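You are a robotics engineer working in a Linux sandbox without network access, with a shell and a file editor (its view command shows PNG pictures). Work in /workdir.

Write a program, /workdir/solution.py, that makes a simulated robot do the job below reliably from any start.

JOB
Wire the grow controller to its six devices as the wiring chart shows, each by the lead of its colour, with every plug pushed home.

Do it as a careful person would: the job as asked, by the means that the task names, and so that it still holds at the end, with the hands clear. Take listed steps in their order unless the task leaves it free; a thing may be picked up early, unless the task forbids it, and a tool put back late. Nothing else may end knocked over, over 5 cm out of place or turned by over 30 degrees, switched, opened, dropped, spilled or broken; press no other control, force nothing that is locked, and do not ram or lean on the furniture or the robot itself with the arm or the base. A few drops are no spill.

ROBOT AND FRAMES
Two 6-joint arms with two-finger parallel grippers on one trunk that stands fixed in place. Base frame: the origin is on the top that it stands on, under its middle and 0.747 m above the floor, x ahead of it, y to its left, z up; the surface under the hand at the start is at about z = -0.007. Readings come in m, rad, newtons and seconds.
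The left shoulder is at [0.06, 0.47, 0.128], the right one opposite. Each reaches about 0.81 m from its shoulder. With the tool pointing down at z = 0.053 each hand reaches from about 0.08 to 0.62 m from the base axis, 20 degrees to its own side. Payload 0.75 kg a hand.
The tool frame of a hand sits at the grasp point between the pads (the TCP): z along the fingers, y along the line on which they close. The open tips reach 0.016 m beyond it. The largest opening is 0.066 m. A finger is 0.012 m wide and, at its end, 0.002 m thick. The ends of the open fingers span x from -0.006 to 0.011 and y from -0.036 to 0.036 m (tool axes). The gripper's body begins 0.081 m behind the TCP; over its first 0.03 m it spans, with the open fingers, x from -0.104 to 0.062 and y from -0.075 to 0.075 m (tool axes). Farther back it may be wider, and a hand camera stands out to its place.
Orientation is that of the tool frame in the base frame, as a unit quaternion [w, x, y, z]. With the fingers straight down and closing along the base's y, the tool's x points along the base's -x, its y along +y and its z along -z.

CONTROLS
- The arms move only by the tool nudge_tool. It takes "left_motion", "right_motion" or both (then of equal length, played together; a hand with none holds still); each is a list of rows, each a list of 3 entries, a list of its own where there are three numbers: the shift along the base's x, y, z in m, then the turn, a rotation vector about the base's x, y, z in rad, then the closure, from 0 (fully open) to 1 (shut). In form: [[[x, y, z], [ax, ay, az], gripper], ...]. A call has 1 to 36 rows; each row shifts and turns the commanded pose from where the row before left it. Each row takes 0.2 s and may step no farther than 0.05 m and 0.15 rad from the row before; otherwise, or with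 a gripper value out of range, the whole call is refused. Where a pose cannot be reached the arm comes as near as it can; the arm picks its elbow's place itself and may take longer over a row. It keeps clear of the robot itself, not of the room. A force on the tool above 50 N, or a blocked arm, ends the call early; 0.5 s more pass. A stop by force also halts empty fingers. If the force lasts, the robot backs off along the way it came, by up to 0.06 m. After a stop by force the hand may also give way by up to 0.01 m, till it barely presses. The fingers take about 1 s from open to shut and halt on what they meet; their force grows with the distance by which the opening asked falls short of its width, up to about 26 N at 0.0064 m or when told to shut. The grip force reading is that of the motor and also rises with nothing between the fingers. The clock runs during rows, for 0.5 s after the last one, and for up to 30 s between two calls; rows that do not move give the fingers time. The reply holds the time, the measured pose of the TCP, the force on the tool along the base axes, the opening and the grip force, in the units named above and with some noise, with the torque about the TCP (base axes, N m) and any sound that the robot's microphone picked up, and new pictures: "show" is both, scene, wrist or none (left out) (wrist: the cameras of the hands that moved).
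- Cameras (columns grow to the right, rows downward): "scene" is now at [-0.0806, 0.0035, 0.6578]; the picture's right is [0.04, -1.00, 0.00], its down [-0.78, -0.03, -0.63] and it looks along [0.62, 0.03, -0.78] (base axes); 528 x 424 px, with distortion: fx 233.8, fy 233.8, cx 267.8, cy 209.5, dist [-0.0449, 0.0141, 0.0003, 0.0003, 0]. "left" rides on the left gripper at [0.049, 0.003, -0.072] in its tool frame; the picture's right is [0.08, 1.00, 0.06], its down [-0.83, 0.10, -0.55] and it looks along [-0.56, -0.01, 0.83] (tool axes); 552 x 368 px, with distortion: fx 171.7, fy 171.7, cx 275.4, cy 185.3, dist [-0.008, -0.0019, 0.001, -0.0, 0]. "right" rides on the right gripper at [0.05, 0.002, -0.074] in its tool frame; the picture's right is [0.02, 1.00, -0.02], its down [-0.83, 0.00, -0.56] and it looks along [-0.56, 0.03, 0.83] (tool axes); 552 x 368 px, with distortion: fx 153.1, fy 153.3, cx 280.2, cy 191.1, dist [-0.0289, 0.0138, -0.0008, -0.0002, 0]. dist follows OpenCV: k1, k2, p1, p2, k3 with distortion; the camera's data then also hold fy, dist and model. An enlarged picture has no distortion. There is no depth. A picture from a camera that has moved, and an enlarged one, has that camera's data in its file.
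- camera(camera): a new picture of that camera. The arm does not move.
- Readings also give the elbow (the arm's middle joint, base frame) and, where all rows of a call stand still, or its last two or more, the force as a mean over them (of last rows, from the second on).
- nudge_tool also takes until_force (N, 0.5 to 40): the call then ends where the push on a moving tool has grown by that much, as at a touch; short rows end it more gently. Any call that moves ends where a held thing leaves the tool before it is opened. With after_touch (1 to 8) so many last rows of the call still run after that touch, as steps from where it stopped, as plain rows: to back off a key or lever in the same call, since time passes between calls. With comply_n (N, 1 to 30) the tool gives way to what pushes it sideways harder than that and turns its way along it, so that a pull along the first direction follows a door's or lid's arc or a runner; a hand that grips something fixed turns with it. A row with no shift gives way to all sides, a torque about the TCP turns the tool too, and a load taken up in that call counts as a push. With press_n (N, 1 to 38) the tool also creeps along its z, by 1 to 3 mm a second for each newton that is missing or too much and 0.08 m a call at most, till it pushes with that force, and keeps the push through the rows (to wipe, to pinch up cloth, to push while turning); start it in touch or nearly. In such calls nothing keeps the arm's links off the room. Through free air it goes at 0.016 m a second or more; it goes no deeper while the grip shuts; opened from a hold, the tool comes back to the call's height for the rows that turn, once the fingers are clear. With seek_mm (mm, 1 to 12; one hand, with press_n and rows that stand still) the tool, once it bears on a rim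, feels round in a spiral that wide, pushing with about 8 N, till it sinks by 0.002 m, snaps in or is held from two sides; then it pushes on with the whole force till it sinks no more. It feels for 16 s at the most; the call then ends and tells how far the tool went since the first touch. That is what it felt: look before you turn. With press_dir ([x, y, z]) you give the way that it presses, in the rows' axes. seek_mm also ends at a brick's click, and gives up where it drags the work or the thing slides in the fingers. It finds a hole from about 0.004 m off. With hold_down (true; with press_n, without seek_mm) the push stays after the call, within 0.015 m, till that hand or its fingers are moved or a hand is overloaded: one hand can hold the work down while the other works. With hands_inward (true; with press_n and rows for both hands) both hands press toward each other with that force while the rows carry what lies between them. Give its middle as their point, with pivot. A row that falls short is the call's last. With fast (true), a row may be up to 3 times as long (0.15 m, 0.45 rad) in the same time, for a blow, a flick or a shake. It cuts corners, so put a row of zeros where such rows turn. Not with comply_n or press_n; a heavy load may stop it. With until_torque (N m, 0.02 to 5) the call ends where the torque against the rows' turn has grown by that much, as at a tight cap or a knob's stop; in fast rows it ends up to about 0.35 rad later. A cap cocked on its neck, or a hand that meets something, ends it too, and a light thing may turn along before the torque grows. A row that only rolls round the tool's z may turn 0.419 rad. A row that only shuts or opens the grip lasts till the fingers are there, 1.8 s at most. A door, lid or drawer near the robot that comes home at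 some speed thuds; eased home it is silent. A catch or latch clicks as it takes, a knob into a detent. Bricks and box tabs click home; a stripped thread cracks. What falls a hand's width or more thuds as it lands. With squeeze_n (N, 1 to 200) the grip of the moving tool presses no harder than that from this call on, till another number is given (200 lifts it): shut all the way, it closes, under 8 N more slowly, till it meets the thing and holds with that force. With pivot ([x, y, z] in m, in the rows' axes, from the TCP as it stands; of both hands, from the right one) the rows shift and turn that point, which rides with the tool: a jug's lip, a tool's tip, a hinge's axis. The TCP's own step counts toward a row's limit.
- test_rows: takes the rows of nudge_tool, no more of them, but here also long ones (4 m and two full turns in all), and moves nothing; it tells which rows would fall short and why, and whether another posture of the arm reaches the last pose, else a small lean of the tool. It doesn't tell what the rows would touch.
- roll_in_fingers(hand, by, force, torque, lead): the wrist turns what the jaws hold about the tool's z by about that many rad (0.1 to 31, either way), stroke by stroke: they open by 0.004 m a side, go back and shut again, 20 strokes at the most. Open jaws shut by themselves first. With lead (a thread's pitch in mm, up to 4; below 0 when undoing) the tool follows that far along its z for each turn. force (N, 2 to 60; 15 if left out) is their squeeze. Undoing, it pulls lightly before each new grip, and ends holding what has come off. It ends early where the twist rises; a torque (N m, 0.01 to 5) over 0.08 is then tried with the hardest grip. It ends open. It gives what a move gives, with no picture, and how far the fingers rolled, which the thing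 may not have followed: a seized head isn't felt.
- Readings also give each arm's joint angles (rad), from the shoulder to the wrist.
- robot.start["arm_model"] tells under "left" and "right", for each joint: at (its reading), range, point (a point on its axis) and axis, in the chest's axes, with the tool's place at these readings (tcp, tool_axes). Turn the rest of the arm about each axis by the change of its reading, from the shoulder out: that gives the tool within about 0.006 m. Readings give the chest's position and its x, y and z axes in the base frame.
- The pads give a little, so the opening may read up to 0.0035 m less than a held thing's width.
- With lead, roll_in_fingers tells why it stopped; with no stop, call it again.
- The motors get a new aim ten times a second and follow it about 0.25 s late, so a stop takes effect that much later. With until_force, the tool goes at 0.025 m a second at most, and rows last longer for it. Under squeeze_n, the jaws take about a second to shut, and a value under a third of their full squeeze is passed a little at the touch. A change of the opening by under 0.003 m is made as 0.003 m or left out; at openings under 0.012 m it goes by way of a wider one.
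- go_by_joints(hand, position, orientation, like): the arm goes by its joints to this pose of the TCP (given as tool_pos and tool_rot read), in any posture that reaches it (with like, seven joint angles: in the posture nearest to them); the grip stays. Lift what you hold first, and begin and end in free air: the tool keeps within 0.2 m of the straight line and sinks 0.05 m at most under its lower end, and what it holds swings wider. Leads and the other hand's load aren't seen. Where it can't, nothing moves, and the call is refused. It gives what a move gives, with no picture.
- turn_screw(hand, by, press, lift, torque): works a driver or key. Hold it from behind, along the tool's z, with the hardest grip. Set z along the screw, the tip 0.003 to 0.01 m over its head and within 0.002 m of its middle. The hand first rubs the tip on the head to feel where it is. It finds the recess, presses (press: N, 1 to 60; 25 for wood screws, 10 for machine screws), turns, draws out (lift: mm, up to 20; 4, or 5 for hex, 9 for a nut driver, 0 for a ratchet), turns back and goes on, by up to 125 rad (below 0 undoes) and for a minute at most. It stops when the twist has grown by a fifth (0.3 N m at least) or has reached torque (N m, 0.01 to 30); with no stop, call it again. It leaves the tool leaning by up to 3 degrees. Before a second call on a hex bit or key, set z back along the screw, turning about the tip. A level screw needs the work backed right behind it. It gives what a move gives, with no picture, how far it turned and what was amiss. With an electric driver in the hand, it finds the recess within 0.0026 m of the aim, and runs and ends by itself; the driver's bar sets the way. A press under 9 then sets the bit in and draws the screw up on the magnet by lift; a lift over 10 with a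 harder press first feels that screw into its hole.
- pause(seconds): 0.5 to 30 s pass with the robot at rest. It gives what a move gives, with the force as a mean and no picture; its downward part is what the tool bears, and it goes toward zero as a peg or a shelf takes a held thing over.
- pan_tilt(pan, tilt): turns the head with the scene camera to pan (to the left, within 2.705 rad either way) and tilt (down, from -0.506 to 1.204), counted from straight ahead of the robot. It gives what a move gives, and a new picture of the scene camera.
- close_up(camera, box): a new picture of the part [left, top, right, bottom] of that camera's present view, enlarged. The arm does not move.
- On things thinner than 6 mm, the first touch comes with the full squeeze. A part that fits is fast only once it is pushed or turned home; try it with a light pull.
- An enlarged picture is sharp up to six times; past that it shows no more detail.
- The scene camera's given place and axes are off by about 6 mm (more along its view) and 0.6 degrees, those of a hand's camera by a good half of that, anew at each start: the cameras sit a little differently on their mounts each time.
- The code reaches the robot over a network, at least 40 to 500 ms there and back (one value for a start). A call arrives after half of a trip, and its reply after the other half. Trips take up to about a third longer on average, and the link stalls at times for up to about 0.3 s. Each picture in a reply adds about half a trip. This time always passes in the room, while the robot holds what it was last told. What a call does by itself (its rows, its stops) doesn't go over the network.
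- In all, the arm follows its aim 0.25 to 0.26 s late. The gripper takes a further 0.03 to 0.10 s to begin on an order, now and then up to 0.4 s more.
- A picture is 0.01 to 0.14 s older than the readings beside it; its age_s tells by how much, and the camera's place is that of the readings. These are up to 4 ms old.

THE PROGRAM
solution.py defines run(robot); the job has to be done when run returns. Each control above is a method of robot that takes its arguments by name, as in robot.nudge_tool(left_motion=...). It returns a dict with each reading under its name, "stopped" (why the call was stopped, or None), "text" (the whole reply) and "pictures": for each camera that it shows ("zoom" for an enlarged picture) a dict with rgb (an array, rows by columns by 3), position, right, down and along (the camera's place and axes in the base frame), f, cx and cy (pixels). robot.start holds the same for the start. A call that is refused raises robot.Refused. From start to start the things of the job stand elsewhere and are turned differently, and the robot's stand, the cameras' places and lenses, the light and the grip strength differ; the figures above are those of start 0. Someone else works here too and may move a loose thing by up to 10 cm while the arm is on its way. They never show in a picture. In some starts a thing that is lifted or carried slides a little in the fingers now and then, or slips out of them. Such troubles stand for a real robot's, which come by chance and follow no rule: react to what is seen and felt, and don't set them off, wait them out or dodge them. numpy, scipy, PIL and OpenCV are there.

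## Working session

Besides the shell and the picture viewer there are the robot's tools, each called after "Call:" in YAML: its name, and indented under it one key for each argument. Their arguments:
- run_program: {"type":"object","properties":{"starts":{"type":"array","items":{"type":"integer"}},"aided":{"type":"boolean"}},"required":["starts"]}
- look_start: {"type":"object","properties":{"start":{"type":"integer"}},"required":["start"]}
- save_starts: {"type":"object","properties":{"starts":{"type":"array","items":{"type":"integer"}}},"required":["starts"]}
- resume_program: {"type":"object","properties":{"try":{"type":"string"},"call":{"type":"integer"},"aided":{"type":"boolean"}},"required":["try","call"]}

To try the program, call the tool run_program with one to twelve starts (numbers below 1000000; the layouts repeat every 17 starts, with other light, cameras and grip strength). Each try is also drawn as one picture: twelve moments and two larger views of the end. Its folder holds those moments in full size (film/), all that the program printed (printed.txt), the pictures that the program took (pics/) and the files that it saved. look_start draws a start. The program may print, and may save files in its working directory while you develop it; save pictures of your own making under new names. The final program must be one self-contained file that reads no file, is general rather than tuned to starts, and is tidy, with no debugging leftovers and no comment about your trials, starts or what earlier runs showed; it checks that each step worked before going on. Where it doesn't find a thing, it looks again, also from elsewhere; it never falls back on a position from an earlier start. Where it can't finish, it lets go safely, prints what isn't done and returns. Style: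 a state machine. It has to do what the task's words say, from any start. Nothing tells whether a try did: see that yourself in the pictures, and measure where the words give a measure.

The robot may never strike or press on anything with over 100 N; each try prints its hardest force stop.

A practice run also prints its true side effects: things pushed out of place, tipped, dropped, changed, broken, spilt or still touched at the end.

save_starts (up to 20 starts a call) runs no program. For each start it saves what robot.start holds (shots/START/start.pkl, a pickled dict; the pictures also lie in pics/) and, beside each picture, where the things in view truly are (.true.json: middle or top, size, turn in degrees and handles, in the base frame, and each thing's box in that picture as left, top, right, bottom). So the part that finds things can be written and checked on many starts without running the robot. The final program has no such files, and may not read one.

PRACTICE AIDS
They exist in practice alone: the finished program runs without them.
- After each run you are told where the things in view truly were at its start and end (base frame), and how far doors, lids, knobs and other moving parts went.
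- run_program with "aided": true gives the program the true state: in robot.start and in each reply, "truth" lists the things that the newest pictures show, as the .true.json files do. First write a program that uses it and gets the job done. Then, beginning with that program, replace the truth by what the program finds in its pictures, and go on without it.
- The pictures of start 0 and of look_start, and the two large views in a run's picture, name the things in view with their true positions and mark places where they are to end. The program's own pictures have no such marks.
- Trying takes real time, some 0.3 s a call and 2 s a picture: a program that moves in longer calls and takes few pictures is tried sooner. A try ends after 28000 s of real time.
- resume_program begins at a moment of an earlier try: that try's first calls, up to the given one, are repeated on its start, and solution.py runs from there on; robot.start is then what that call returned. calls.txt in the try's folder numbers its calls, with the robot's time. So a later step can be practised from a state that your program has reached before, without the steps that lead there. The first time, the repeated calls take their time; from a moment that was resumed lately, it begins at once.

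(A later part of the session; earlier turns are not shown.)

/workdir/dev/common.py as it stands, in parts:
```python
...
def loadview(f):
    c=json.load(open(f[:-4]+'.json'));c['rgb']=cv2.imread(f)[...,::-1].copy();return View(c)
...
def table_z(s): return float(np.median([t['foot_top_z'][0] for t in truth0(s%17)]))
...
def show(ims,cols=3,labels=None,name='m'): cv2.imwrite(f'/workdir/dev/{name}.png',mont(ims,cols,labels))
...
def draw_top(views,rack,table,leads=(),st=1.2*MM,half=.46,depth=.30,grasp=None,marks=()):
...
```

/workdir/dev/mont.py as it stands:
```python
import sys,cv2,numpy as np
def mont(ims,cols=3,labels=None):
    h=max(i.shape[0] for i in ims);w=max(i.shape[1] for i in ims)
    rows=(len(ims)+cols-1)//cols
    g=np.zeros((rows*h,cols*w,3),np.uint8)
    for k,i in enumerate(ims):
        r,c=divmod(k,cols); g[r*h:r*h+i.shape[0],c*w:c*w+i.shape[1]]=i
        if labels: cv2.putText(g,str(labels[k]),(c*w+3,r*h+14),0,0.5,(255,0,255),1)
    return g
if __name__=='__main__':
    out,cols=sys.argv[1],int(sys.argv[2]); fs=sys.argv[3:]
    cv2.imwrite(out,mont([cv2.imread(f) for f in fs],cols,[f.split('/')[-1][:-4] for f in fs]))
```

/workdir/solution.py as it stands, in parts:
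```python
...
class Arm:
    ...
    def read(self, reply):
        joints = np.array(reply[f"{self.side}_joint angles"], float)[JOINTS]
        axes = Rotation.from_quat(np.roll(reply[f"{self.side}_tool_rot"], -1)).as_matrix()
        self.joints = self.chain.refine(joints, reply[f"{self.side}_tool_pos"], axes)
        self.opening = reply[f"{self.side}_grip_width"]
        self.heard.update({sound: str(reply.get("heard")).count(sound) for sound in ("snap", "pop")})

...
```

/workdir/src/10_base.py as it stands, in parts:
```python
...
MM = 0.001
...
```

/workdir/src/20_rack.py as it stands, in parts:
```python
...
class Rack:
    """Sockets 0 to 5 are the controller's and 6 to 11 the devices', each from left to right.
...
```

Call:
run_program:
  starts: [1020,1022,1025,1031,1036,1023,1026,1032,1033,1027,1024,1034]

```text
start 1020: the program ran to its end; ended at 1193 s after 566 calls; force stops 0; side effects: none; picture: runs/028_start1020/film.png
truly, at the start (base frame, m): red lead middle [0.209, 0.208, -0.004]; red plug middle [0.292, 0.205, 0.0], turned -123.0 degrees; red plug middle [0.312, 0.165, 0.0], turned -104.0 degrees; blue lead middle [0.286, -0.074, -0.003]; blue plug middle [0.393, -0.014, 0.0], turned -69.0 degrees; blue plug middle [0.367, -0.122, 0.0], turned -95.0 degrees; yellow lead middle [0.248, 0.367, -0.004]; yellow plug middle [0.338, 0.302, 0.0], turned -139.0 degrees; yellow plug middle [0.289, 0.294, 0.0], turned -126.0 degrees; black lead middle [0.357, -0.284, -0.004]; black plug middle [0.441, -0.217, 0.0], turned -61.0 degrees; black plug middle [0.431, -0.248, 0.0], turned -34.0 degrees; white lead middle [0.296, 0.057, -0.004]; white plug middle [0.388, 0.079, 0.0], turned -100.0 degrees; white plug middle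 [0.399, 0.031, 0.0], turned -89.0 degrees; green lead middle [0.328, -0.122, -0.004]
truly, at the end (base frame, m): red lead middle [0.363, 0.185, 0.02]; red plug middle [0.404, 0.331, 0.03], turned -82.0 degrees; red plug middle [0.434, 0.053, 0.029], turned -85.0 degrees; blue lead middle [0.334, 0.157, 0.011]; blue plug middle [0.412, 0.251, 0.029], turned -83.0 degrees; blue plug middle [0.431, 0.083, 0.03], turned -84.0 degrees; yellow lead middle [0.34, 0.086, 0.012]; yellow plug middle [0.422, 0.168, 0.029], turned -85.0 degrees; yellow plug middle [0.438, 0.023, 0.029], turned -85.0 degrees; black lead middle [0.358, -0.118, 0.01]; black plug middle [0.447, -0.066, 0.029], turned -83.0 degrees; black plug middle [0.456, -0.151, 0.029], turned -83.0 degrees; white lead middle [0.377, -0.129, 0.017]; white plug middle [0.443, -0.006, 0.029], turned -84.0 degrees; white plug middle [0.466, -0.235, 0.03], turned -84.0 degrees; green lead middle [0.404, -0.179, 0.023]

start 1022: the program ran to its end; ended at 757 s after 472 calls; force stops 1, the hardest at 50 N; side effects: none; picture: runs/028_start1022/film.png
truly, at the start (base frame, m): red lead middle [0.19, 0.185, -0.002]; red plug middle [0.293, 0.164, 0.002], turned -125.0 degrees; red plug middle [0.271, 0.148, 0.002], turned -89.0 degrees; blue lead middle [0.214, 0.028, -0.002]; blue plug middle [0.323, 0.005, 0.002], turned -113.0 degrees; blue plug middle [0.278, -0.041, 0.002], turned -119.0 degrees; yellow lead middle [0.166, 0.283, -0.002]; yellow plug middle [0.27, 0.336, 0.002], turned -70.0 degrees; yellow plug middle [0.253, 0.257, 0.002], turned -73.0 degrees; black lead middle [0.136, -0.188, -0.002]; black plug middle [0.236, -0.179, 0.002], turned -97.0 degrees;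 black plug middle [0.229, -0.226, 0.002], turned -98.0 degrees; white lead middle [0.213, 0.087, -0.001]; white plug middle [0.324, 0.118, 0.002], turned -60.0 degrees; white plug middle [0.282, 0.108, 0.002], turned -74.0 degrees; green lead middle [0.196, -0.156, -0.001]
truly, at the end (base frame, m): red lead middle [0.277, 0.218, 0.024]; red plug middle [0.325, 0.36, 0.033], turned -84.0 degrees; red plug middle [0.349, 0.085, 0.033], turned -87.0 degrees; blue lead middle [0.25, 0.191, 0.017]; blue plug middle [0.332, 0.281, 0.033], turned -85.0 degrees; blue plug middle [0.346, 0.116, 0.033], turned -85.0 degrees; yellow lead middle [0.255, 0.112, 0.014]; yellow plug middle [0.339, 0.196, 0.033], turned -84.0 degrees; yellow plug middle [0.352, 0.053, 0.033], turned -85.0 degrees; black lead middle [0.333, -0.082, 0.014]; black plug middle [0.36, -0.042, 0.032], turned -86.0 degrees; black plug middle [0.367, -0.123, 0.033], turned -85.0 degrees; white lead middle [0.291, -0.099, 0.012]; white plug middle [0.357, 0.021, 0.033], turned -84.0 degrees; white plug middle [0.377, -0.207, 0.033], turned -86.0 degrees; green lead middle [0.319, -0.154, 0.017]
the green plug has not snapped in
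the blue plug has not snapped in
the black plug has not snapped in
the black plug has not snapped in

start 1025: the program ran to its end; ended at 886 s after 509 calls; force stops 0; side effects: none; picture: runs/028_start1025/film.png
truly, at the start (base frame, m): red lead middle [0.231, 0.014, -0.004]; red plug middle [0.268, 0.102, -0.002], turned -41.0 degrees; red plug middle [0.324, 0.07, -0.002], turned -54.0 degrees; blue lead middle [0.218, -0.089, -0.006]; blue plug middle [0.334, -0.063, -0.002], turned -85.0 degrees; blue plug middle [0.275, -0.18, -0.002], turned -138.0 degrees; yellow lead middle [0.294, 0.234, -0.006]; yellow plug middle [0.345, 0.171, -0.002], turned -173.0 degrees; yellow plug middle [0.325, 0.126, -0.002], turned -154.0 degrees; black lead middle [0.133, -0.246, -0.006]; black plug middle [0.23, -0.299, -0.002], turned -146.0 degrees; black plug middle [0.176, -0.321, -0.002], turned -138.0 degrees; white lead middle [0.254, -0.003, -0.006]; white plug middle [0.359, 0.003, -0.002], turned -116.0 degrees; white plug middle [0.339, -0.04, -0.002], turned -116.0 degrees; green lead middle [0.157, -0.173, -0.006]
truly, at the end (base frame, m): red lead middle [0.346, 0.091, 0.014]; red plug middle [0.428, 0.218, 0.028], turned -98.0 degrees; red plug middle [0.376, -0.056, 0.027], turned -101.0 degrees; blue lead middle [0.309, 0.072, 0.012]; blue plug middle [0.412, 0.14, 0.028], turned -101.0 degrees; blue plug middle [0.381, -0.026, 0.027], turned -100.0 degrees; yellow lead middle [0.294, 0.002, 0.01]; yellow plug middle [0.397, 0.056, 0.028], turned -100.0 degrees; yellow plug middle [0.37, -0.086, 0.028], turned -101.0 degrees; black lead middle [0.252, -0.214, 0.01]; black plug middle [0.353, -0.176, 0.028], turned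 -100.0 degrees; black plug middle [0.337, -0.258, 0.028], turned -101.0 degrees; white lead middle [0.267, -0.217, 0.016]; white plug middle [0.367, -0.116, 0.028], turned -101.0 degrees; white plug middle [0.321, -0.341, 0.028], turned -101.0 degrees; green lead middle [0.281, -0.273, 0.017]
the green plug has not snapped in

start 1031: the program ran to its end; ended at 903 s after 465 calls; force stops 0; side effects: none; picture: runs/028_start1031/film.png
truly, at the start (base frame, m): red lead middle [0.181, 0.212, -0.005]; red plug middle [0.281, 0.225, -0.001], turned -96.0 degrees; red plug middle [0.276, 0.178, -0.001], turned -96.0 degrees; blue lead middle [0.185, -0.049, -0.005]; blue plug middle [0.273, 0.012, -0.001], turned -65.0 degrees; blue plug middle [0.275, -0.033, -0.001], turned -61.0 degrees; yellow lead middle [0.112, 0.278, -0.005]; yellow plug middle [0.177, 0.357, -0.001], turned -60.0 degrees; yellow plug middle [0.219, 0.289, -0.001], turned -58.0 degrees; black lead middle [0.114, -0.157, -0.004]; black plug middle [0.192, -0.066, -0.001], turned -75.0 degrees; black plug middle [0.217, -0.217, -0.001], turned -88.0 degrees; white lead middle [0.192, 0.119, -0.005]; white plug middle [0.271, 0.133, -0.001], turned -108.0 degrees; white plug middle [0.303, 0.12, -0.001], turned -74.0 degrees; green lead middle [0.246, -0.148, -0.004]
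truly, at the end (base frame, m): red lead middle [0.259, 0.237, 0.015]; red plug middle [0.298, 0.382, 0.028], turned -81.0 degrees; red plug middle [0.332, 0.105, 0.028], turned -85.0 degrees; blue lead middle [0.23, 0.208, 0.01]; blue plug middle [0.307, 0.303, 0.029], turned -82.0 degrees; blue plug middle [0.328, 0.135, 0.028], turned -82.0 degrees; yellow lead middle [0.237, 0.136, 0.013]; yellow plug middle [0.318, 0.218, 0.028], turned -82.0 degrees; yellow plug middle [0.336, 0.075, 0.029], turned -83.0 degrees; black lead middle [0.258, -0.07, 0.01]; black plug middle [0.347, -0.015, 0.028], turned -83.0 degrees; black plug middle [0.357, -0.099, 0.028], turned -83.0 degrees; white lead middle [0.279, -0.078, 0.013]; white plug middle [0.342, 0.045, 0.028], turned -82.0 degrees; white plug middle [0.369, -0.183, 0.029], turned -83.0 degrees; green lead middle [0.31, -0.131, 0.016]
the white plug has not snapped in
the black plug has slid in the fingers

start 1036: the program ran to its end; ended at 710 s after 433 calls; force stops 0; side effects: none; picture: runs/028_start1036/film.png
truly, at the start (base frame, m): red lead middle [0.152, 0.158, -0.005]; red plug middle [0.256, 0.185, -0.002], turned -84.0 degrees; red plug middle [0.243, 0.135, -0.002], turned -84.0 degrees; blue lead middle [0.238, -0.032, -0.006]; blue plug middle [0.308, 0.018, -0.002], turned -77.0 degrees; blue plug middle [0.342, -0.003, -0.002], turned -67.0 degrees; yellow lead middle [0.151, 0.317, -0.006]; yellow plug middle [0.251, 0.334, -0.002], turned -106.0 degrees; yellow plug middle [0.243, 0.29, -0.002], turned -85.0 degrees; black lead middle [0.247, -0.287, -0.006]; black plug middle [0.302, -0.188, -0.002], turned -43.0 degrees; black plug middle [0.344, -0.271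, -0.002], turned -50.0 degrees; white lead middle [0.251, 0.128, -0.006]; white plug middle [0.351, 0.142, -0.002], turned -96.0 degrees; white plug middle [0.347, 0.094, -0.002], turned -96.0 degrees; green lead middle [0.298, -0.171, -0.006]
truly, at the end (base frame, m): red lead middle [0.307, 0.229, 0.015]; red plug middle [0.343, 0.374, 0.027], turned -81.0 degrees; red plug middle [0.383, 0.098, 0.027], turned -83.0 degrees; blue lead middle [0.278, 0.198, 0.012]; blue plug middle [0.353, 0.295, 0.027], turned -81.0 degrees; blue plug middle [0.379, 0.127, 0.027], turned -81.0 degrees; yellow lead middle [0.288, 0.124, 0.009]; yellow plug middle [0.367, 0.211, 0.027], turned -82.0 degrees; yellow plug middle [0.388, 0.068, 0.027], turned -83.0 degrees; black lead middle [0.314, -0.077, 0.008]; black plug middle [0.401, -0.021, 0.027], turned -81.0 degrees; black plug middle [0.413, -0.105, 0.027], turned -81.0 degrees; white lead middle [0.334, -0.088, 0.016]; white plug middle [0.394, 0.038, 0.027], turned -81.0 degrees; white plug middle [0.427, -0.189, 0.027], turned -82.0 degrees; green lead middle [0.364, -0.138, 0.021]
the red plug has not snapped in

start 1023: the program ran to its end; ended at 1099 s after 594 calls; force stops 2, the hardest at 50 N; side effects: none; picture: runs/028_start1023/film.png
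truly, at the start (base frame, m): red lead middle [0.225, 0.113, 0.003]; red plug middle [0.326, 0.109, 0.006], turned -105.0 degrees; red plug middle [0.311, 0.062, 0.006], turned -107.0 degrees; blue lead middle [0.219, -0.123, 0.002]; blue plug middle [0.321, -0.122, 0.006], turned -104.0 degrees; blue plug middle [0.307, -0.147, 0.006], turned -85.0 degrees; yellow lead middle [0.341, 0.242, 0.002]; yellow plug middle [0.344, 0.159, 0.006], turned -179.0 degrees; yellow plug middle [0.365, 0.14, 0.006], turned -163.0 degrees; black lead middle [0.166, -0.27, 0.003]; black plug middle [0.268, -0.311, 0.006], turned -122.0 degrees; black plug middle [0.216, -0.345, 0.006], turned -119.0 degrees; white lead middle [0.18, 0.066, 0.003]; white plug middle [0.269, 0.029, 0.006], turned -129.0 degrees; white plug middle [0.248, -0.016, 0.006], turned -127.0 degrees; green lead middle [0.187, -0.211, 0.002]
truly, at the end (base frame, m): red lead middle [0.326, 0.108, 0.021]; red plug middle [0.408, 0.236, 0.036], turned -98.0 degrees; red plug middle [0.355, -0.037, 0.036], turned -102.0 degrees; blue lead middle [0.291, 0.097, 0.017]; blue plug middle [0.392, 0.158, 0.035], turned -100.0 degrees; blue plug middle [0.361, -0.007, 0.035], turned -102.0 degrees; yellow lead middle [0.306, 0.021, 0.026]; yellow plug middle [0.377, 0.075, 0.036], turned -101.0 degrees; yellow plug middle [0.349, -0.067, 0.035], turned -101.0 degrees; black lead middle [0.232, -0.179, 0.016]; black plug middle [0.332, -0.157, 0.036], turned -100.0 degrees; black plug middle [0.316, -0.239, 0.036], turned -100.0 degrees; white lead middle [0.247, -0.195, 0.023]; white plug middle [0.346, -0.098, 0.036], turned -99.0 degrees; white plug middle [0.301, -0.323, 0.036], turned -101.0 degrees;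 green lead middle [0.259, -0.254, 0.024]
the red plug has not snapped in
the green plug has not snapped in
the yellow plug has not snapped in
the yellow plug is not in its socket
the yellow plug has not snapped in
the yellow plug has not snapped in

start 1026: the program ran to its end; ended at 851 s after 514 calls; force stops 0; side effects: none; picture: runs/028_start1026/film.png
truly, at the start (base frame, m): red lead middle [0.056, 0.151, 0.004]; red plug middle [0.165, 0.167, 0.007], turned -85.0 degrees; red plug middle [0.135, 0.092, 0.007], turned -106.0 degrees; blue lead middle [0.084, -0.085, 0.003]; blue plug middle [0.174, -0.073, 0.007], turned -104.0 degrees; blue plug middle [0.189, -0.097, 0.007], turned -83.0 degrees; yellow lead middle [0.182, 0.314, 0.004]; yellow plug middle [0.265, 0.288, 0.007], turned -87.0 degrees; yellow plug middle [0.282, 0.309, 0.007], turned -107.0 degrees; black lead middle [0.081, -0.284, 0.003]; black plug middle [0.153, -0.233, 0.007], turned -85.0 degrees; black plug middle [0.197, -0.305, 0.007], turned -92.0 degrees; white lead middle [0.134, 0.098, 0.003]; white plug middle [0.257, 0.088, 0.007], turned -109.0 degrees; white plug middle [0.187, 0.025, 0.007], turned -111.0 degrees; green lead middle [0.117, -0.222, 0.004]
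truly, at the end (base frame, m): red lead middle [0.233, 0.168, 0.024]; red plug middle [0.312, 0.295, 0.038], turned -98.0 degrees; red plug middle [0.269, 0.022, 0.037], turned -100.0 degrees; blue lead middle [0.198, 0.149, 0.019]; blue plug middle [0.299, 0.216, 0.037], turned -98.0 degrees; blue plug middle [0.274, 0.053, 0.038], turned -99.0 degrees; yellow lead middle [0.185, 0.074, 0.017]; yellow plug middle [0.286, 0.133, 0.037], turned -99.0 degrees; yellow plug middle [0.264, -0.009, 0.037], turned -100.0 degrees; black lead middle [0.183, -0.178, 0.037]; black plug middle [0.249, -0.104, 0.037], turned -96.0 degrees; black plug middle [0.236, -0.184, 0.037], turned -96.0 degrees; white lead middle [0.165, -0.145, 0.025]; white plug middle [0.261, -0.042, 0.037], turned -98.0 degrees; white plug middle [0.225, -0.267, 0.038], turned -100.0 degrees; green lead middle [0.183, -0.199, 0.039]
the blue plug has not snapped in

start 1032: the program ran to its end; ended at 1092 s after 624 calls; force stops 0; side effects: none; picture: runs/028_start1032/film.png
truly, at the start (base frame, m): red lead middle [0.231, 0.057, 0.001]; red plug middle [0.336, 0.073, 0.004], turned -93.0 degrees; red plug middle [0.318, 0.015, 0.004], turned -113.0 degrees; blue lead middle [0.118, -0.07, -0.001]; blue plug middle [0.222, -0.096, 0.004], turned -120.0 degrees; blue plug middle [0.192, -0.121, 0.004], turned -100.0 degrees; yellow lead middle [0.191, 0.234, -0.001]; yellow plug middle [0.29, 0.212, 0.004], turned -93.0 degrees; yellow plug middle [0.234, 0.139, 0.004], turned -171.0 degrees; black lead middle [0.104, -0.281, 0.001]; black plug middle [0.199, -0.315, 0.004], turned -120.0 degrees; black plug middle [0.172, -0.353, 0.004], turned -122.0 degrees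; white lead middle [0.219, -0.005, 0.001]; white plug middle [0.321, -0.045, 0.004], turned -121.0 degrees; white plug middle [0.288, -0.061, 0.004], turned -108.0 degrees; green lead middle [0.103, -0.247, 0.001]
truly, at the end (base frame, m): red lead middle [0.326, 0.084, 0.02]; red plug middle [0.41, 0.211, 0.034], turned -99.0 degrees; red plug middle [0.356, -0.062, 0.033], turned -103.0 degrees; blue lead middle [0.291, 0.069, 0.015]; blue plug middle [0.393, 0.132, 0.034], turned -100.0 degrees; blue plug middle [0.362, -0.031, 0.034], turned -102.0 degrees; yellow lead middle [0.277, -0.001, 0.013]; yellow plug middle [0.378, 0.049, 0.034], turned -101.0 degrees; yellow plug middle [0.349, -0.093, 0.034], turned -100.0 degrees; black lead middle [0.302, -0.197, 0.032]; black plug middle [0.316, -0.265, 0.034], turned 76.0 degrees; black plug middle [0.331, -0.184, 0.034], turned 80.0 degrees; white lead middle [0.25, -0.22, 0.016]; white plug middle [0.346, -0.123, 0.034], turned -102.0 degrees; white plug middle [0.301, -0.348, 0.034], turned -102.0 degrees; green lead middle [0.258, -0.281, 0.02]
the black plug has slid in the fingers
the blue plug does not find its socket

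start 1033: the program ran to its end; ended at 810 s after 450 calls; force stops 0; side effects: none; picture: runs/028_start1033/film.png
truly, at the start (base frame, m): red lead middle [0.141, 0.175, -0.001]; red plug middle [0.238, 0.203, 0.003], turned -88.0 degrees; red plug middle [0.24, 0.155, 0.003], turned -88.0 degrees; blue lead middle [0.181, -0.026, 0.001]; blue plug middle [0.287, -0.015, 0.003], turned -85.0 degrees; blue plug middle [0.264, -0.081, 0.003], turned -107.0 degrees; yellow lead middle [0.04, 0.192, -0.001]; yellow plug middle [0.074, 0.281, 0.003], turned -41.0 degrees; yellow plug middle [0.143, 0.239, 0.003], turned -63.0 degrees; black lead middle [0.133, -0.206, -0.001]; black plug middle [0.235, -0.236, 0.003], turned -106.0 degrees; black plug middle [0.204, -0.262, 0.003], turned -112.0 degrees; white lead middle [0.16, 0.014, -0.001]; white plug middle [0.227, 0.071, 0.003], turned -65.0 degrees; white plug middle [0.252, 0.071, 0.003], turned -45.0 degrees; green lead middle [0.21, -0.163, -0.001]
truly, at the end (base frame, m): red lead middle [0.206, 0.219, 0.019]; red plug middle [0.232, 0.367, 0.034], turned -76.0 degrees; red plug middle [0.291, 0.097, 0.034], turned -79.0 degrees; blue lead middle [0.185, 0.181, 0.014]; blue plug middle [0.285, 0.128, 0.034], turned 103.0 degrees; blue plug middle [0.249, 0.289, 0.034], turned 103.0 degrees; yellow lead middle [0.194, 0.113, 0.016]; yellow plug middle [0.267, 0.206, 0.034], turned -78.0 degrees; yellow plug middle [0.298, 0.066, 0.034], turned -79.0 degrees; black lead middle [0.233, -0.085, 0.016]; black plug middle [0.319, -0.028, 0.034], turned -78.0 degrees; black plug middle [0.336, -0.107, 0.034], turned -77.0 degrees; white lead middle [0.255, -0.089, 0.015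]; white plug middle [0.307, 0.034, 0.034], turned -77.0 degrees; white plug middle [0.356, -0.189, 0.034], turned -78.0 degrees; green lead middle [0.286, -0.145, 0.024]

start 1027: the program ran to its end; ended at 1113 s after 642 calls; force stops 0; side effects: none; picture: runs/028_start1027/film.png
truly, at the start (base frame, m): red lead middle [0.161, 0.104, -0.007]; red plug middle [0.265, 0.086, -0.003], turned -113.0 degrees; red plug middle [0.236, 0.047, -0.003], turned -104.0 degrees; blue lead middle [0.225, -0.129, -0.002]; blue plug middle [0.317, -0.091, -0.003], turned -84.0 degrees; blue plug middle [0.315, -0.12, -0.003], turned -64.0 degrees; yellow lead middle [0.235, 0.241, -0.007]; yellow plug middle [0.294, 0.169, -0.003], turned -168.0 degrees; yellow plug middle [0.264, 0.149, -0.003], turned -174.0 degrees; black lead middle [0.211, -0.277, -0.007]; black plug middle [0.286, -0.345, -0.003], turned -144.0 degrees; black plug middle [0.219, -0.383, -0.003], turned -165.0 degrees; white lead middle [0.238, -0.05, -0.007]; white plug middle [0.309, 0.018, -0.003], turned -40.0 degrees; white plug middle [0.333, -0.018, -0.003], turned -62.0 degrees; green lead middle [0.156, -0.106, -0.007]
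truly, at the end (base frame, m): red lead middle [0.309, 0.127, 0.015]; red plug middle [0.386, 0.256, 0.028], turned -97.0 degrees; red plug middle [0.348, -0.019, 0.027], turned -100.0 degrees; blue lead middle [0.276, 0.105, 0.012]; blue plug middle [0.374, 0.177, 0.027], turned -98.0 degrees; blue plug middle [0.352, 0.011, 0.027], turned -98.0 degrees; yellow lead middle [0.264, 0.022, 0.012]; yellow plug middle [0.363, 0.093, 0.027], turned -97.0 degrees; yellow plug middle [0.343, -0.05, 0.027], turned -99.0 degrees; black lead middle [0.231, -0.168, 0.011]; black plug middle [0.331, -0.142, 0.027], turned -97.0 degrees; black plug middle [0.319, -0.224, 0.028], turned -97.0 degrees; white lead middle [0.263, -0.187, 0.022]; white plug middle [0.341, -0.081, 0.027], turned 83.0 degrees; white plug middle [0.309, -0.308, 0.027], turned -99.0 degrees; green lead middle [0.264, -0.242, 0.013]
the yellow plug has slid in the fingers
the fingers did not get the white plug alone
the fingers did not get the white plug alone
the fingers did not get the white plug alone
the fingers did not get the white plug alone
the black plug has slid in the fingers

start 1024: the program ran to its end; ended at 1302 s after 634 calls; force stops 3, the hardest at 59 N; side effects: none; picture: runs/028_start1024/film.png
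truly, at the start (base frame, m): red lead middle [0.163, 0.157, -0.004]; red plug middle [0.252, 0.193, 0.0], turned -93.0 degrees; red plug middle [0.265, 0.104, 0.0], turned -112.0 degrees; blue lead middle [0.098, 0.055, -0.004]; blue plug middle [0.189, 0.014, 0.0], turned -128.0 degrees; blue plug middle [0.16, -0.024, 0.0], turned -128.0 degrees; yellow lead middle [0.182, 0.309, -0.004]; yellow plug middle [0.291, 0.289, 0.0], turned -102.0 degrees; yellow plug middle [0.229, 0.22, 0.0], turned -132.0 degrees; black lead middle [0.069, -0.277, -0.004]; black plug middle [0.155, -0.227, 0.0], turned -76.0 degrees; black plug middle [0.172, -0.292, 0.0], turned -86.0 degrees; white lead middle [0.095, 0.086, -0.002]; white plug middle [0.204, 0.115, 0.0], turned -86.0 degrees; white plug middle [0.165, 0.1, 0.003], turned -44.0 degrees; green lead middle [0.103, -0.152, -0.004]
truly, at the end (base frame, m): red lead middle [0.256, 0.211, 0.016]; red plug middle [0.342, 0.335, 0.029], turned -103.0 degrees; red plug middle [0.278, 0.063, 0.03], turned -105.0 degrees; blue lead middle [0.217, 0.196, 0.014]; blue plug middle [0.322, 0.258, 0.029], turned -102.0 degrees; blue plug middle [0.284, 0.092, 0.03], turned -104.0 degrees; yellow lead middle [0.2, 0.126, 0.011]; yellow plug middle [0.305, 0.175, 0.03], turned -103.0 degrees; yellow plug middle [0.271, 0.034, 0.029], turned -105.0 degrees; black lead middle [0.15, -0.073, 0.011]; black plug middle [0.251, -0.053, 0.029], turned -103.0 degrees; black plug middle [0.231, -0.137, 0.029], turned -104.0 degrees; white lead middle [0.165, -0.094, 0.019]; white plug middle [0.267, 0.004, 0.03], turned -103.0 degrees; white plug middle [0.212, -0.22, 0.03], turned -103.0 degrees; green lead middle [0.175, -0.149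, 0.021]
the red plug has not snapped in
the red plug has not snapped in

start 1034: the program ran to its end; ended at 866 s after 541 calls; force stops 0; side effects: none; picture: runs/028_start1034/film.png
truly, at the start (base frame, m): red lead middle [0.161, 0.188, 0.002]; red plug middle [0.251, 0.176, 0.005], turned -114.0 degrees; red plug middle [0.257, 0.15, 0.004], turned -100.0 degrees; blue lead middle [0.214, -0.03, 0.0]; blue plug middle [0.301, 0.0, 0.004], turned -84.0 degrees; blue plug middle [0.317, -0.02, 0.004], turned -77.0 degrees; yellow lead middle [0.152, 0.211, 0.003]; yellow plug middle [0.176, 0.303, 0.004], turned -34.0 degrees; yellow plug middle [0.27, 0.242, 0.004], turned -69.0 degrees; black lead middle [0.274, -0.234, 0.0]; black plug middle [0.341, -0.157, 0.004], turned -63.0 degrees; black plug middle [0.388, -0.253, 0.004], turned -89.0 degrees; white lead middle [0.228, 0.078, 0.0]; white plug middle [0.32, 0.113, 0.004], turned -86.0 degrees; white plug middle [0.332, 0.069, 0.004], turned -84.0 degrees; green lead middle [0.197, -0.127, 0.0]
truly, at the end (base frame, m): red lead middle [0.269, 0.222, 0.033]; red plug middle [0.297, 0.371, 0.034], turned -76.0 degrees; red plug middle [0.35, 0.098, 0.034], turned 98.0 degrees; blue lead middle [0.245, 0.189, 0.02]; blue plug middle [0.31, 0.293, 0.034], turned -77.0 degrees; blue plug middle [0.344, 0.127, 0.034], turned -78.0 degrees; yellow lead middle [0.271, 0.144, 0.026]; yellow plug middle [0.328, 0.21, 0.034], turned -80.0 degrees; yellow plug middle [0.356, 0.069, 0.034], turned -82.0 degrees; black lead middle [0.288, -0.081, 0.016]; black plug middle [0.373, -0.021, 0.034], turned -78.0 degrees; black plug middle [0.389, -0.104, 0.034], turned -78.0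 degrees; white lead middle [0.308, -0.089, 0.023]; white plug middle [0.363, 0.038, 0.034], turned -79.0 degrees; white plug middle [0.406, -0.187, 0.034], turned -80.0 degrees; green lead middle [0.342, -0.139, 0.022]
```

```bash
cd /workdir; ls runs/028_start1020/pics | tail -4; cat > dev/v028.py <<'E'
from common import *
# true end places (mm) in socket order 6,1,7,0,8,2,5,9,3,10
T={1020:'404 331 434 53 412 251 431 83 422 168 438 23 447 -66 456 -151 443 -6 466 -235',
1022:'325 360 349 85 332 281 346 116 339 196 352 53 360 -42 367 -123 357 21 377 -207',
1025:'428 218 376 -56 412 140 381 -26 397 56 370 -86 353 -176 337 -258 367 -116 321 -341',
1031:'298 382 332 105 307 303 328 135 318 218 336 75 347 -15 357 -99 342 45 369 -183',
1036:'343 374 383 98 353 295 379 127 367 211 388 68 401 -21 413 -105 394 38 427 -189',
1023:'408 236 355 -37 392 158 361 -7 377 75 349 -67 332 -157 316 -239 346 -98 301 -323',
1026:'312 295 269 22 299 216 274 53 286 133 264 -9 249 -104 236 -184 261 -42 225 -267',
1032:'410 211 356 -62 393 132 362 -31 378 49 349 -93 331 -184 316 -265 346 -123 301 -348',
1033:'232 367 291 97 249 289 285 128 267 206 298 66 319 -28 336 -107 307 34 356 -189',
1027:'386 256 348 -19 374 177 352 11 363 93 343 -50 331 -142 319 -224 341 -81 309 -308',
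1024:'342 335 278 63 322 258 284 92 305 175 271 34 251 -53 231 -137 267 4 212 -220',
1034:'297 371 350 98 310 293 344 127 328 210 356 69 373 -21 389 -104 363 38 406 -187'}
ims=[];lab=[]
for s,t in T.items():
    p=np.array(t.split(),float).reshape(-1,2);k=np.polyfit(p[:,1],p[:,0],1);print(s,'stand-out from common line',np.round(np.polyval(k,p[:,1])-p[:,0],1))
    c=(p[3]+p[6])/2*MM;z=table_z(s);rack=Rack(np.r_[c,z+.037,-np.arctan(k[0]),.031,np.zeros(18)])
    V=[loadview(f) for f in sorted(glob.glob('/workdir/runs/028_start%d/pics/*.png'%s))[-5:]]
    ims.append(draw_top(V,rack,z,st=1.0*MM,half=.42,depth=.17));lab.append('%d'%s)
show(ims,2,lab)
E
python dev/v028.py; grep -n -i "stop\|thud\|pop\|crack" runs/028_start*/calls.txt | cut -c1-220 | head -40; sed -n 100,103p runs/028_start1024/calls.txt | cut -c1-300
```

```text
622_zoom.json
622_zoom.png
623_zoom.json
623_zoom.png
1020 stand-out from common line [-0.1  0.4  0.7  0.1 -0.2 -0.3  0.5  0.8 -2.1  0. ]
1022 stand-out from common line [-0.4  0.4 -0.3  0.6  0.4  0.3  0.9  1.2 -1.8 -1.2]
1025 stand-out from common line [-0.2 -0.2  1.   0.5  0.1  0.1  0.   0.5 -2.6  0.7]
1031 stand-out from common line [-0.5  0.3  0.5  0.6  0.1  0.1  0.4  1.  -2.1 -0.5]
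1036 stand-out from common line [-0.7  0.5  1.1  0.2 -0.4  0.   0.3  0.9 -1.5 -0.5]
1023 stand-out from common line [-0.4  0.4  0.7  0.1 -0.2  0.7  0.5  0.8 -2.3 -0.3]
1026 stand-out from common line [-0.4  0.2  0.3 -0.   0.4  0.3  0.6  1.2 -1.8 -0.7]
1032 stand-out from common line [-0.7  0.   0.9  0.1 -0.3  1.   1.2  0.4 -1.9 -0.8]
1033 stand-out from common line [-0.4  0.6 -0.  -0.3  0.4  0.5  0.4  0.9 -1.4 -0.8]
1027 stand-out from common line [-0.6 -0.1  0.7  0.   0.2  0.7  0.1  1.  -1.5 -0.5]
1024 stand-out from common line [-0.6  0.1  1.5  0.9 -0.8  0.4  0.1  0.6 -2.6  0.3]
1034 stand-out from common line [-0.8 -0.1  1.5  0.2 -0.1 -0.4  0.3  0.6 -1.3 -0. ]
100 196.9 s nudge_tool
101 198.3 s nudge_tool
102 199.8 s nudge_tool
103 201.2 s nudge_tool
```

View /workdir/dev/m.png

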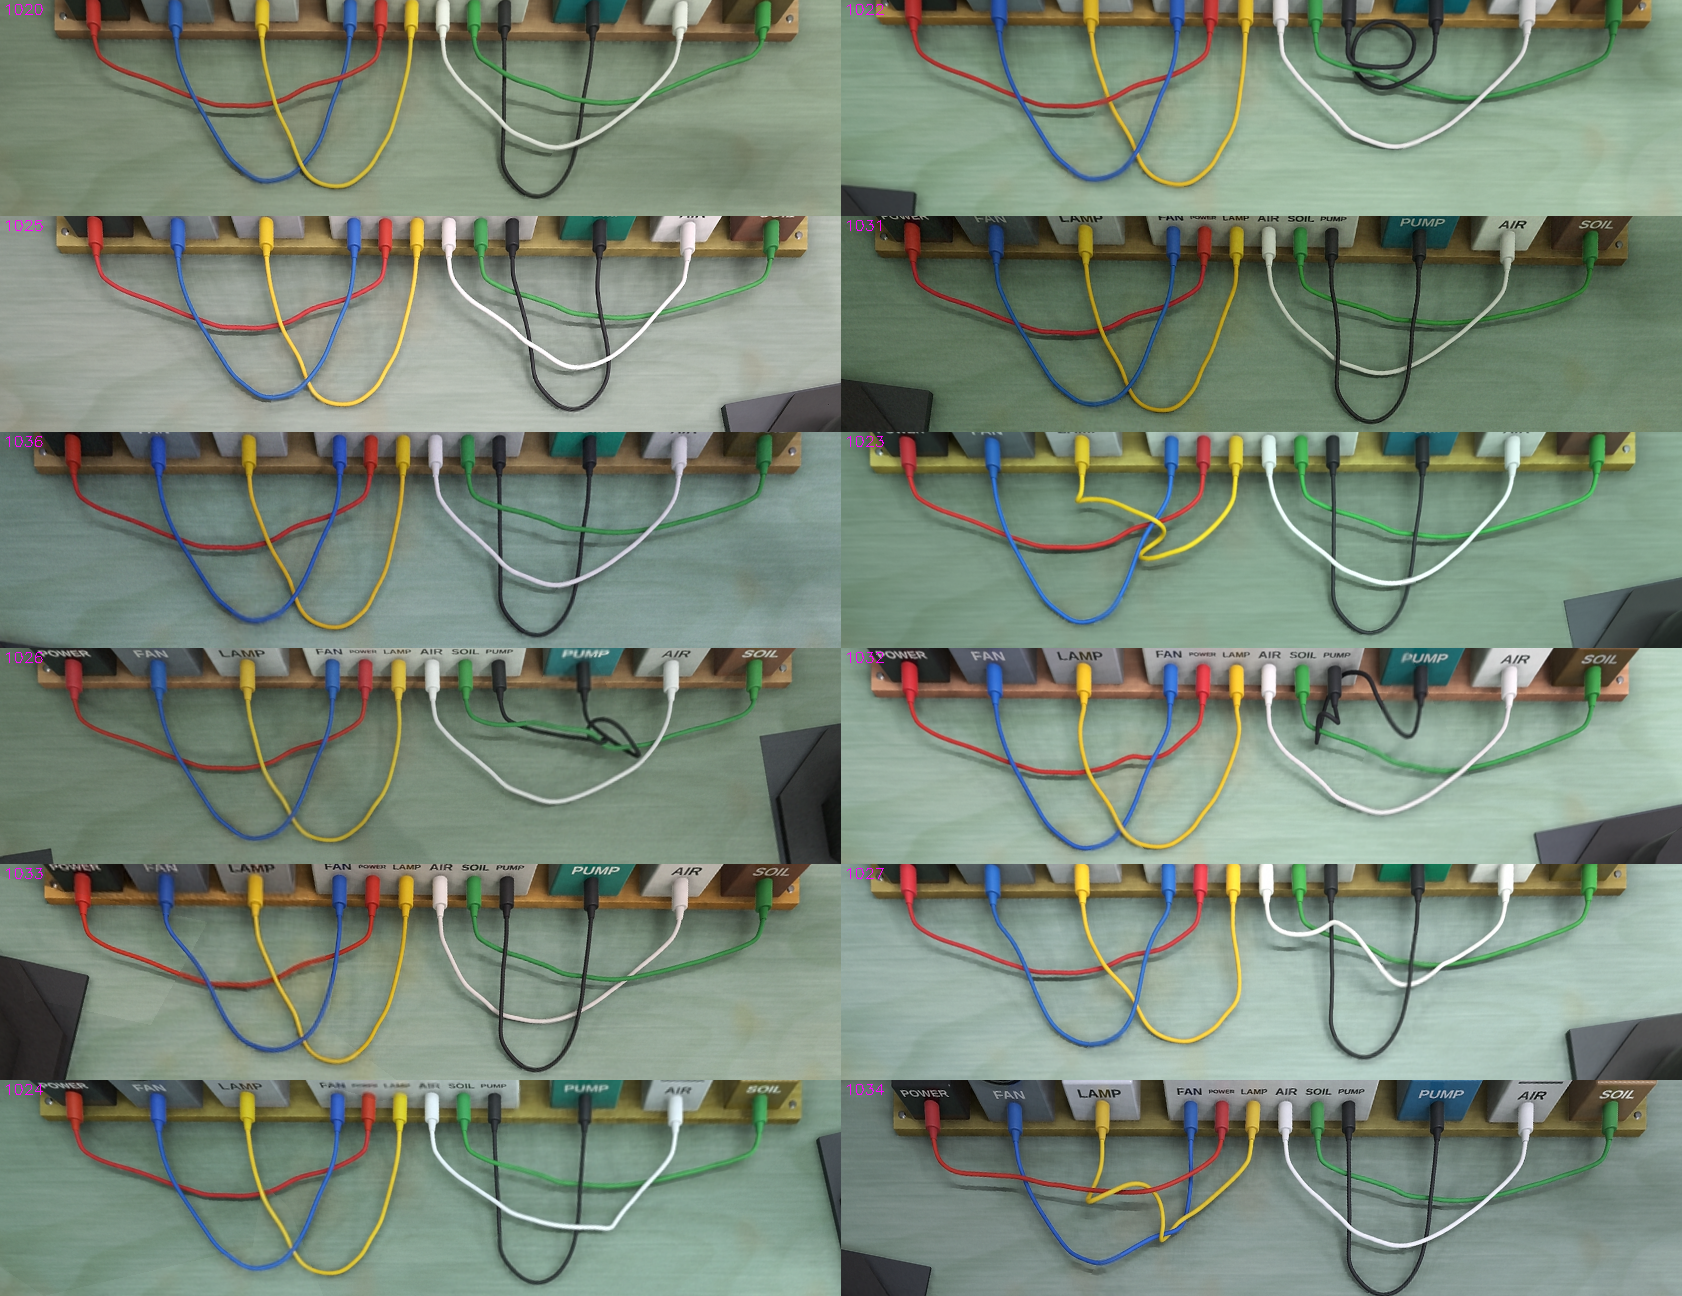

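```bash
cd /workdir && md5sum solution.py && wc -l solution.py && cat src/*.py | md5sum && python -c "import ast;ast.parse(open('solution.py').read());print('parses')" && grep -nE "open\(|imwrite|imread|pickle|np\.load|np\.save|truth" solution.py; ls runs | tail -3
```

```text
25c44c994ef45768b6e0eddcc6237ef3  solution.py
2007 solution.py
25c44c994ef45768b6e0eddcc6237ef3  -
parses
028_start1033
028_start1034
028_start1036
```

```bash
cd /workdir && ls dev | head -80 && ls runs/028 | head -30 && ls -t dev | head -10
```

```text
a.png
aid.py
all0.png
all1.png
an1.py
base0.py
build.sh
common.py
e_cal.py
e_hand.py
e_ins.py
e_jam0.py
e_jam1.py
e_job.py
e_push.py
e_rep.py
ed.py
fin.py
fing.py
fing2.py
first.pkl
fit.py
geo.py
harness.py
hd.py
hd2.py
held_data.py
ins.py
jams.pkl
jams_data.py
kin0.py
lint.py
m.png
m2.png
mont.py
ov.py
plot.py
rack0.py
racks.pkl
racks.py
sfm.py
snaps.py
stat.py
sum.py
t_any.py
t_base.py
t_chart.py
t_col.py
t_cov.py
t_dim.py
t_elb.py
t_fit.py
t_fit2.py
t_fit3.py
t_h2.py
t_h3.py
t_h4.py
t_h5.py
t_h6.py
t_h7.py
t_haul.py
t_head.py
t_held.py
t_hov.py
t_hv.py
t_kink.py
t_lead.py
t_lead2.py
t_out.py
t_plan.py
t_rack.py
t_rack2.py
t_rack3.py
t_reach.py
t_sc.py
t_seat.py
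t_shove.py
t_slip.py
t_smoke.py
t_top.py
m.png
v028.py
common.py
t_kink.py
t_base.py
t_wall3.py
t_wall2.py
t_shove.py
t_sc.py
t_haul.pyls: cannot access 'runs/028': No such file or directory
```

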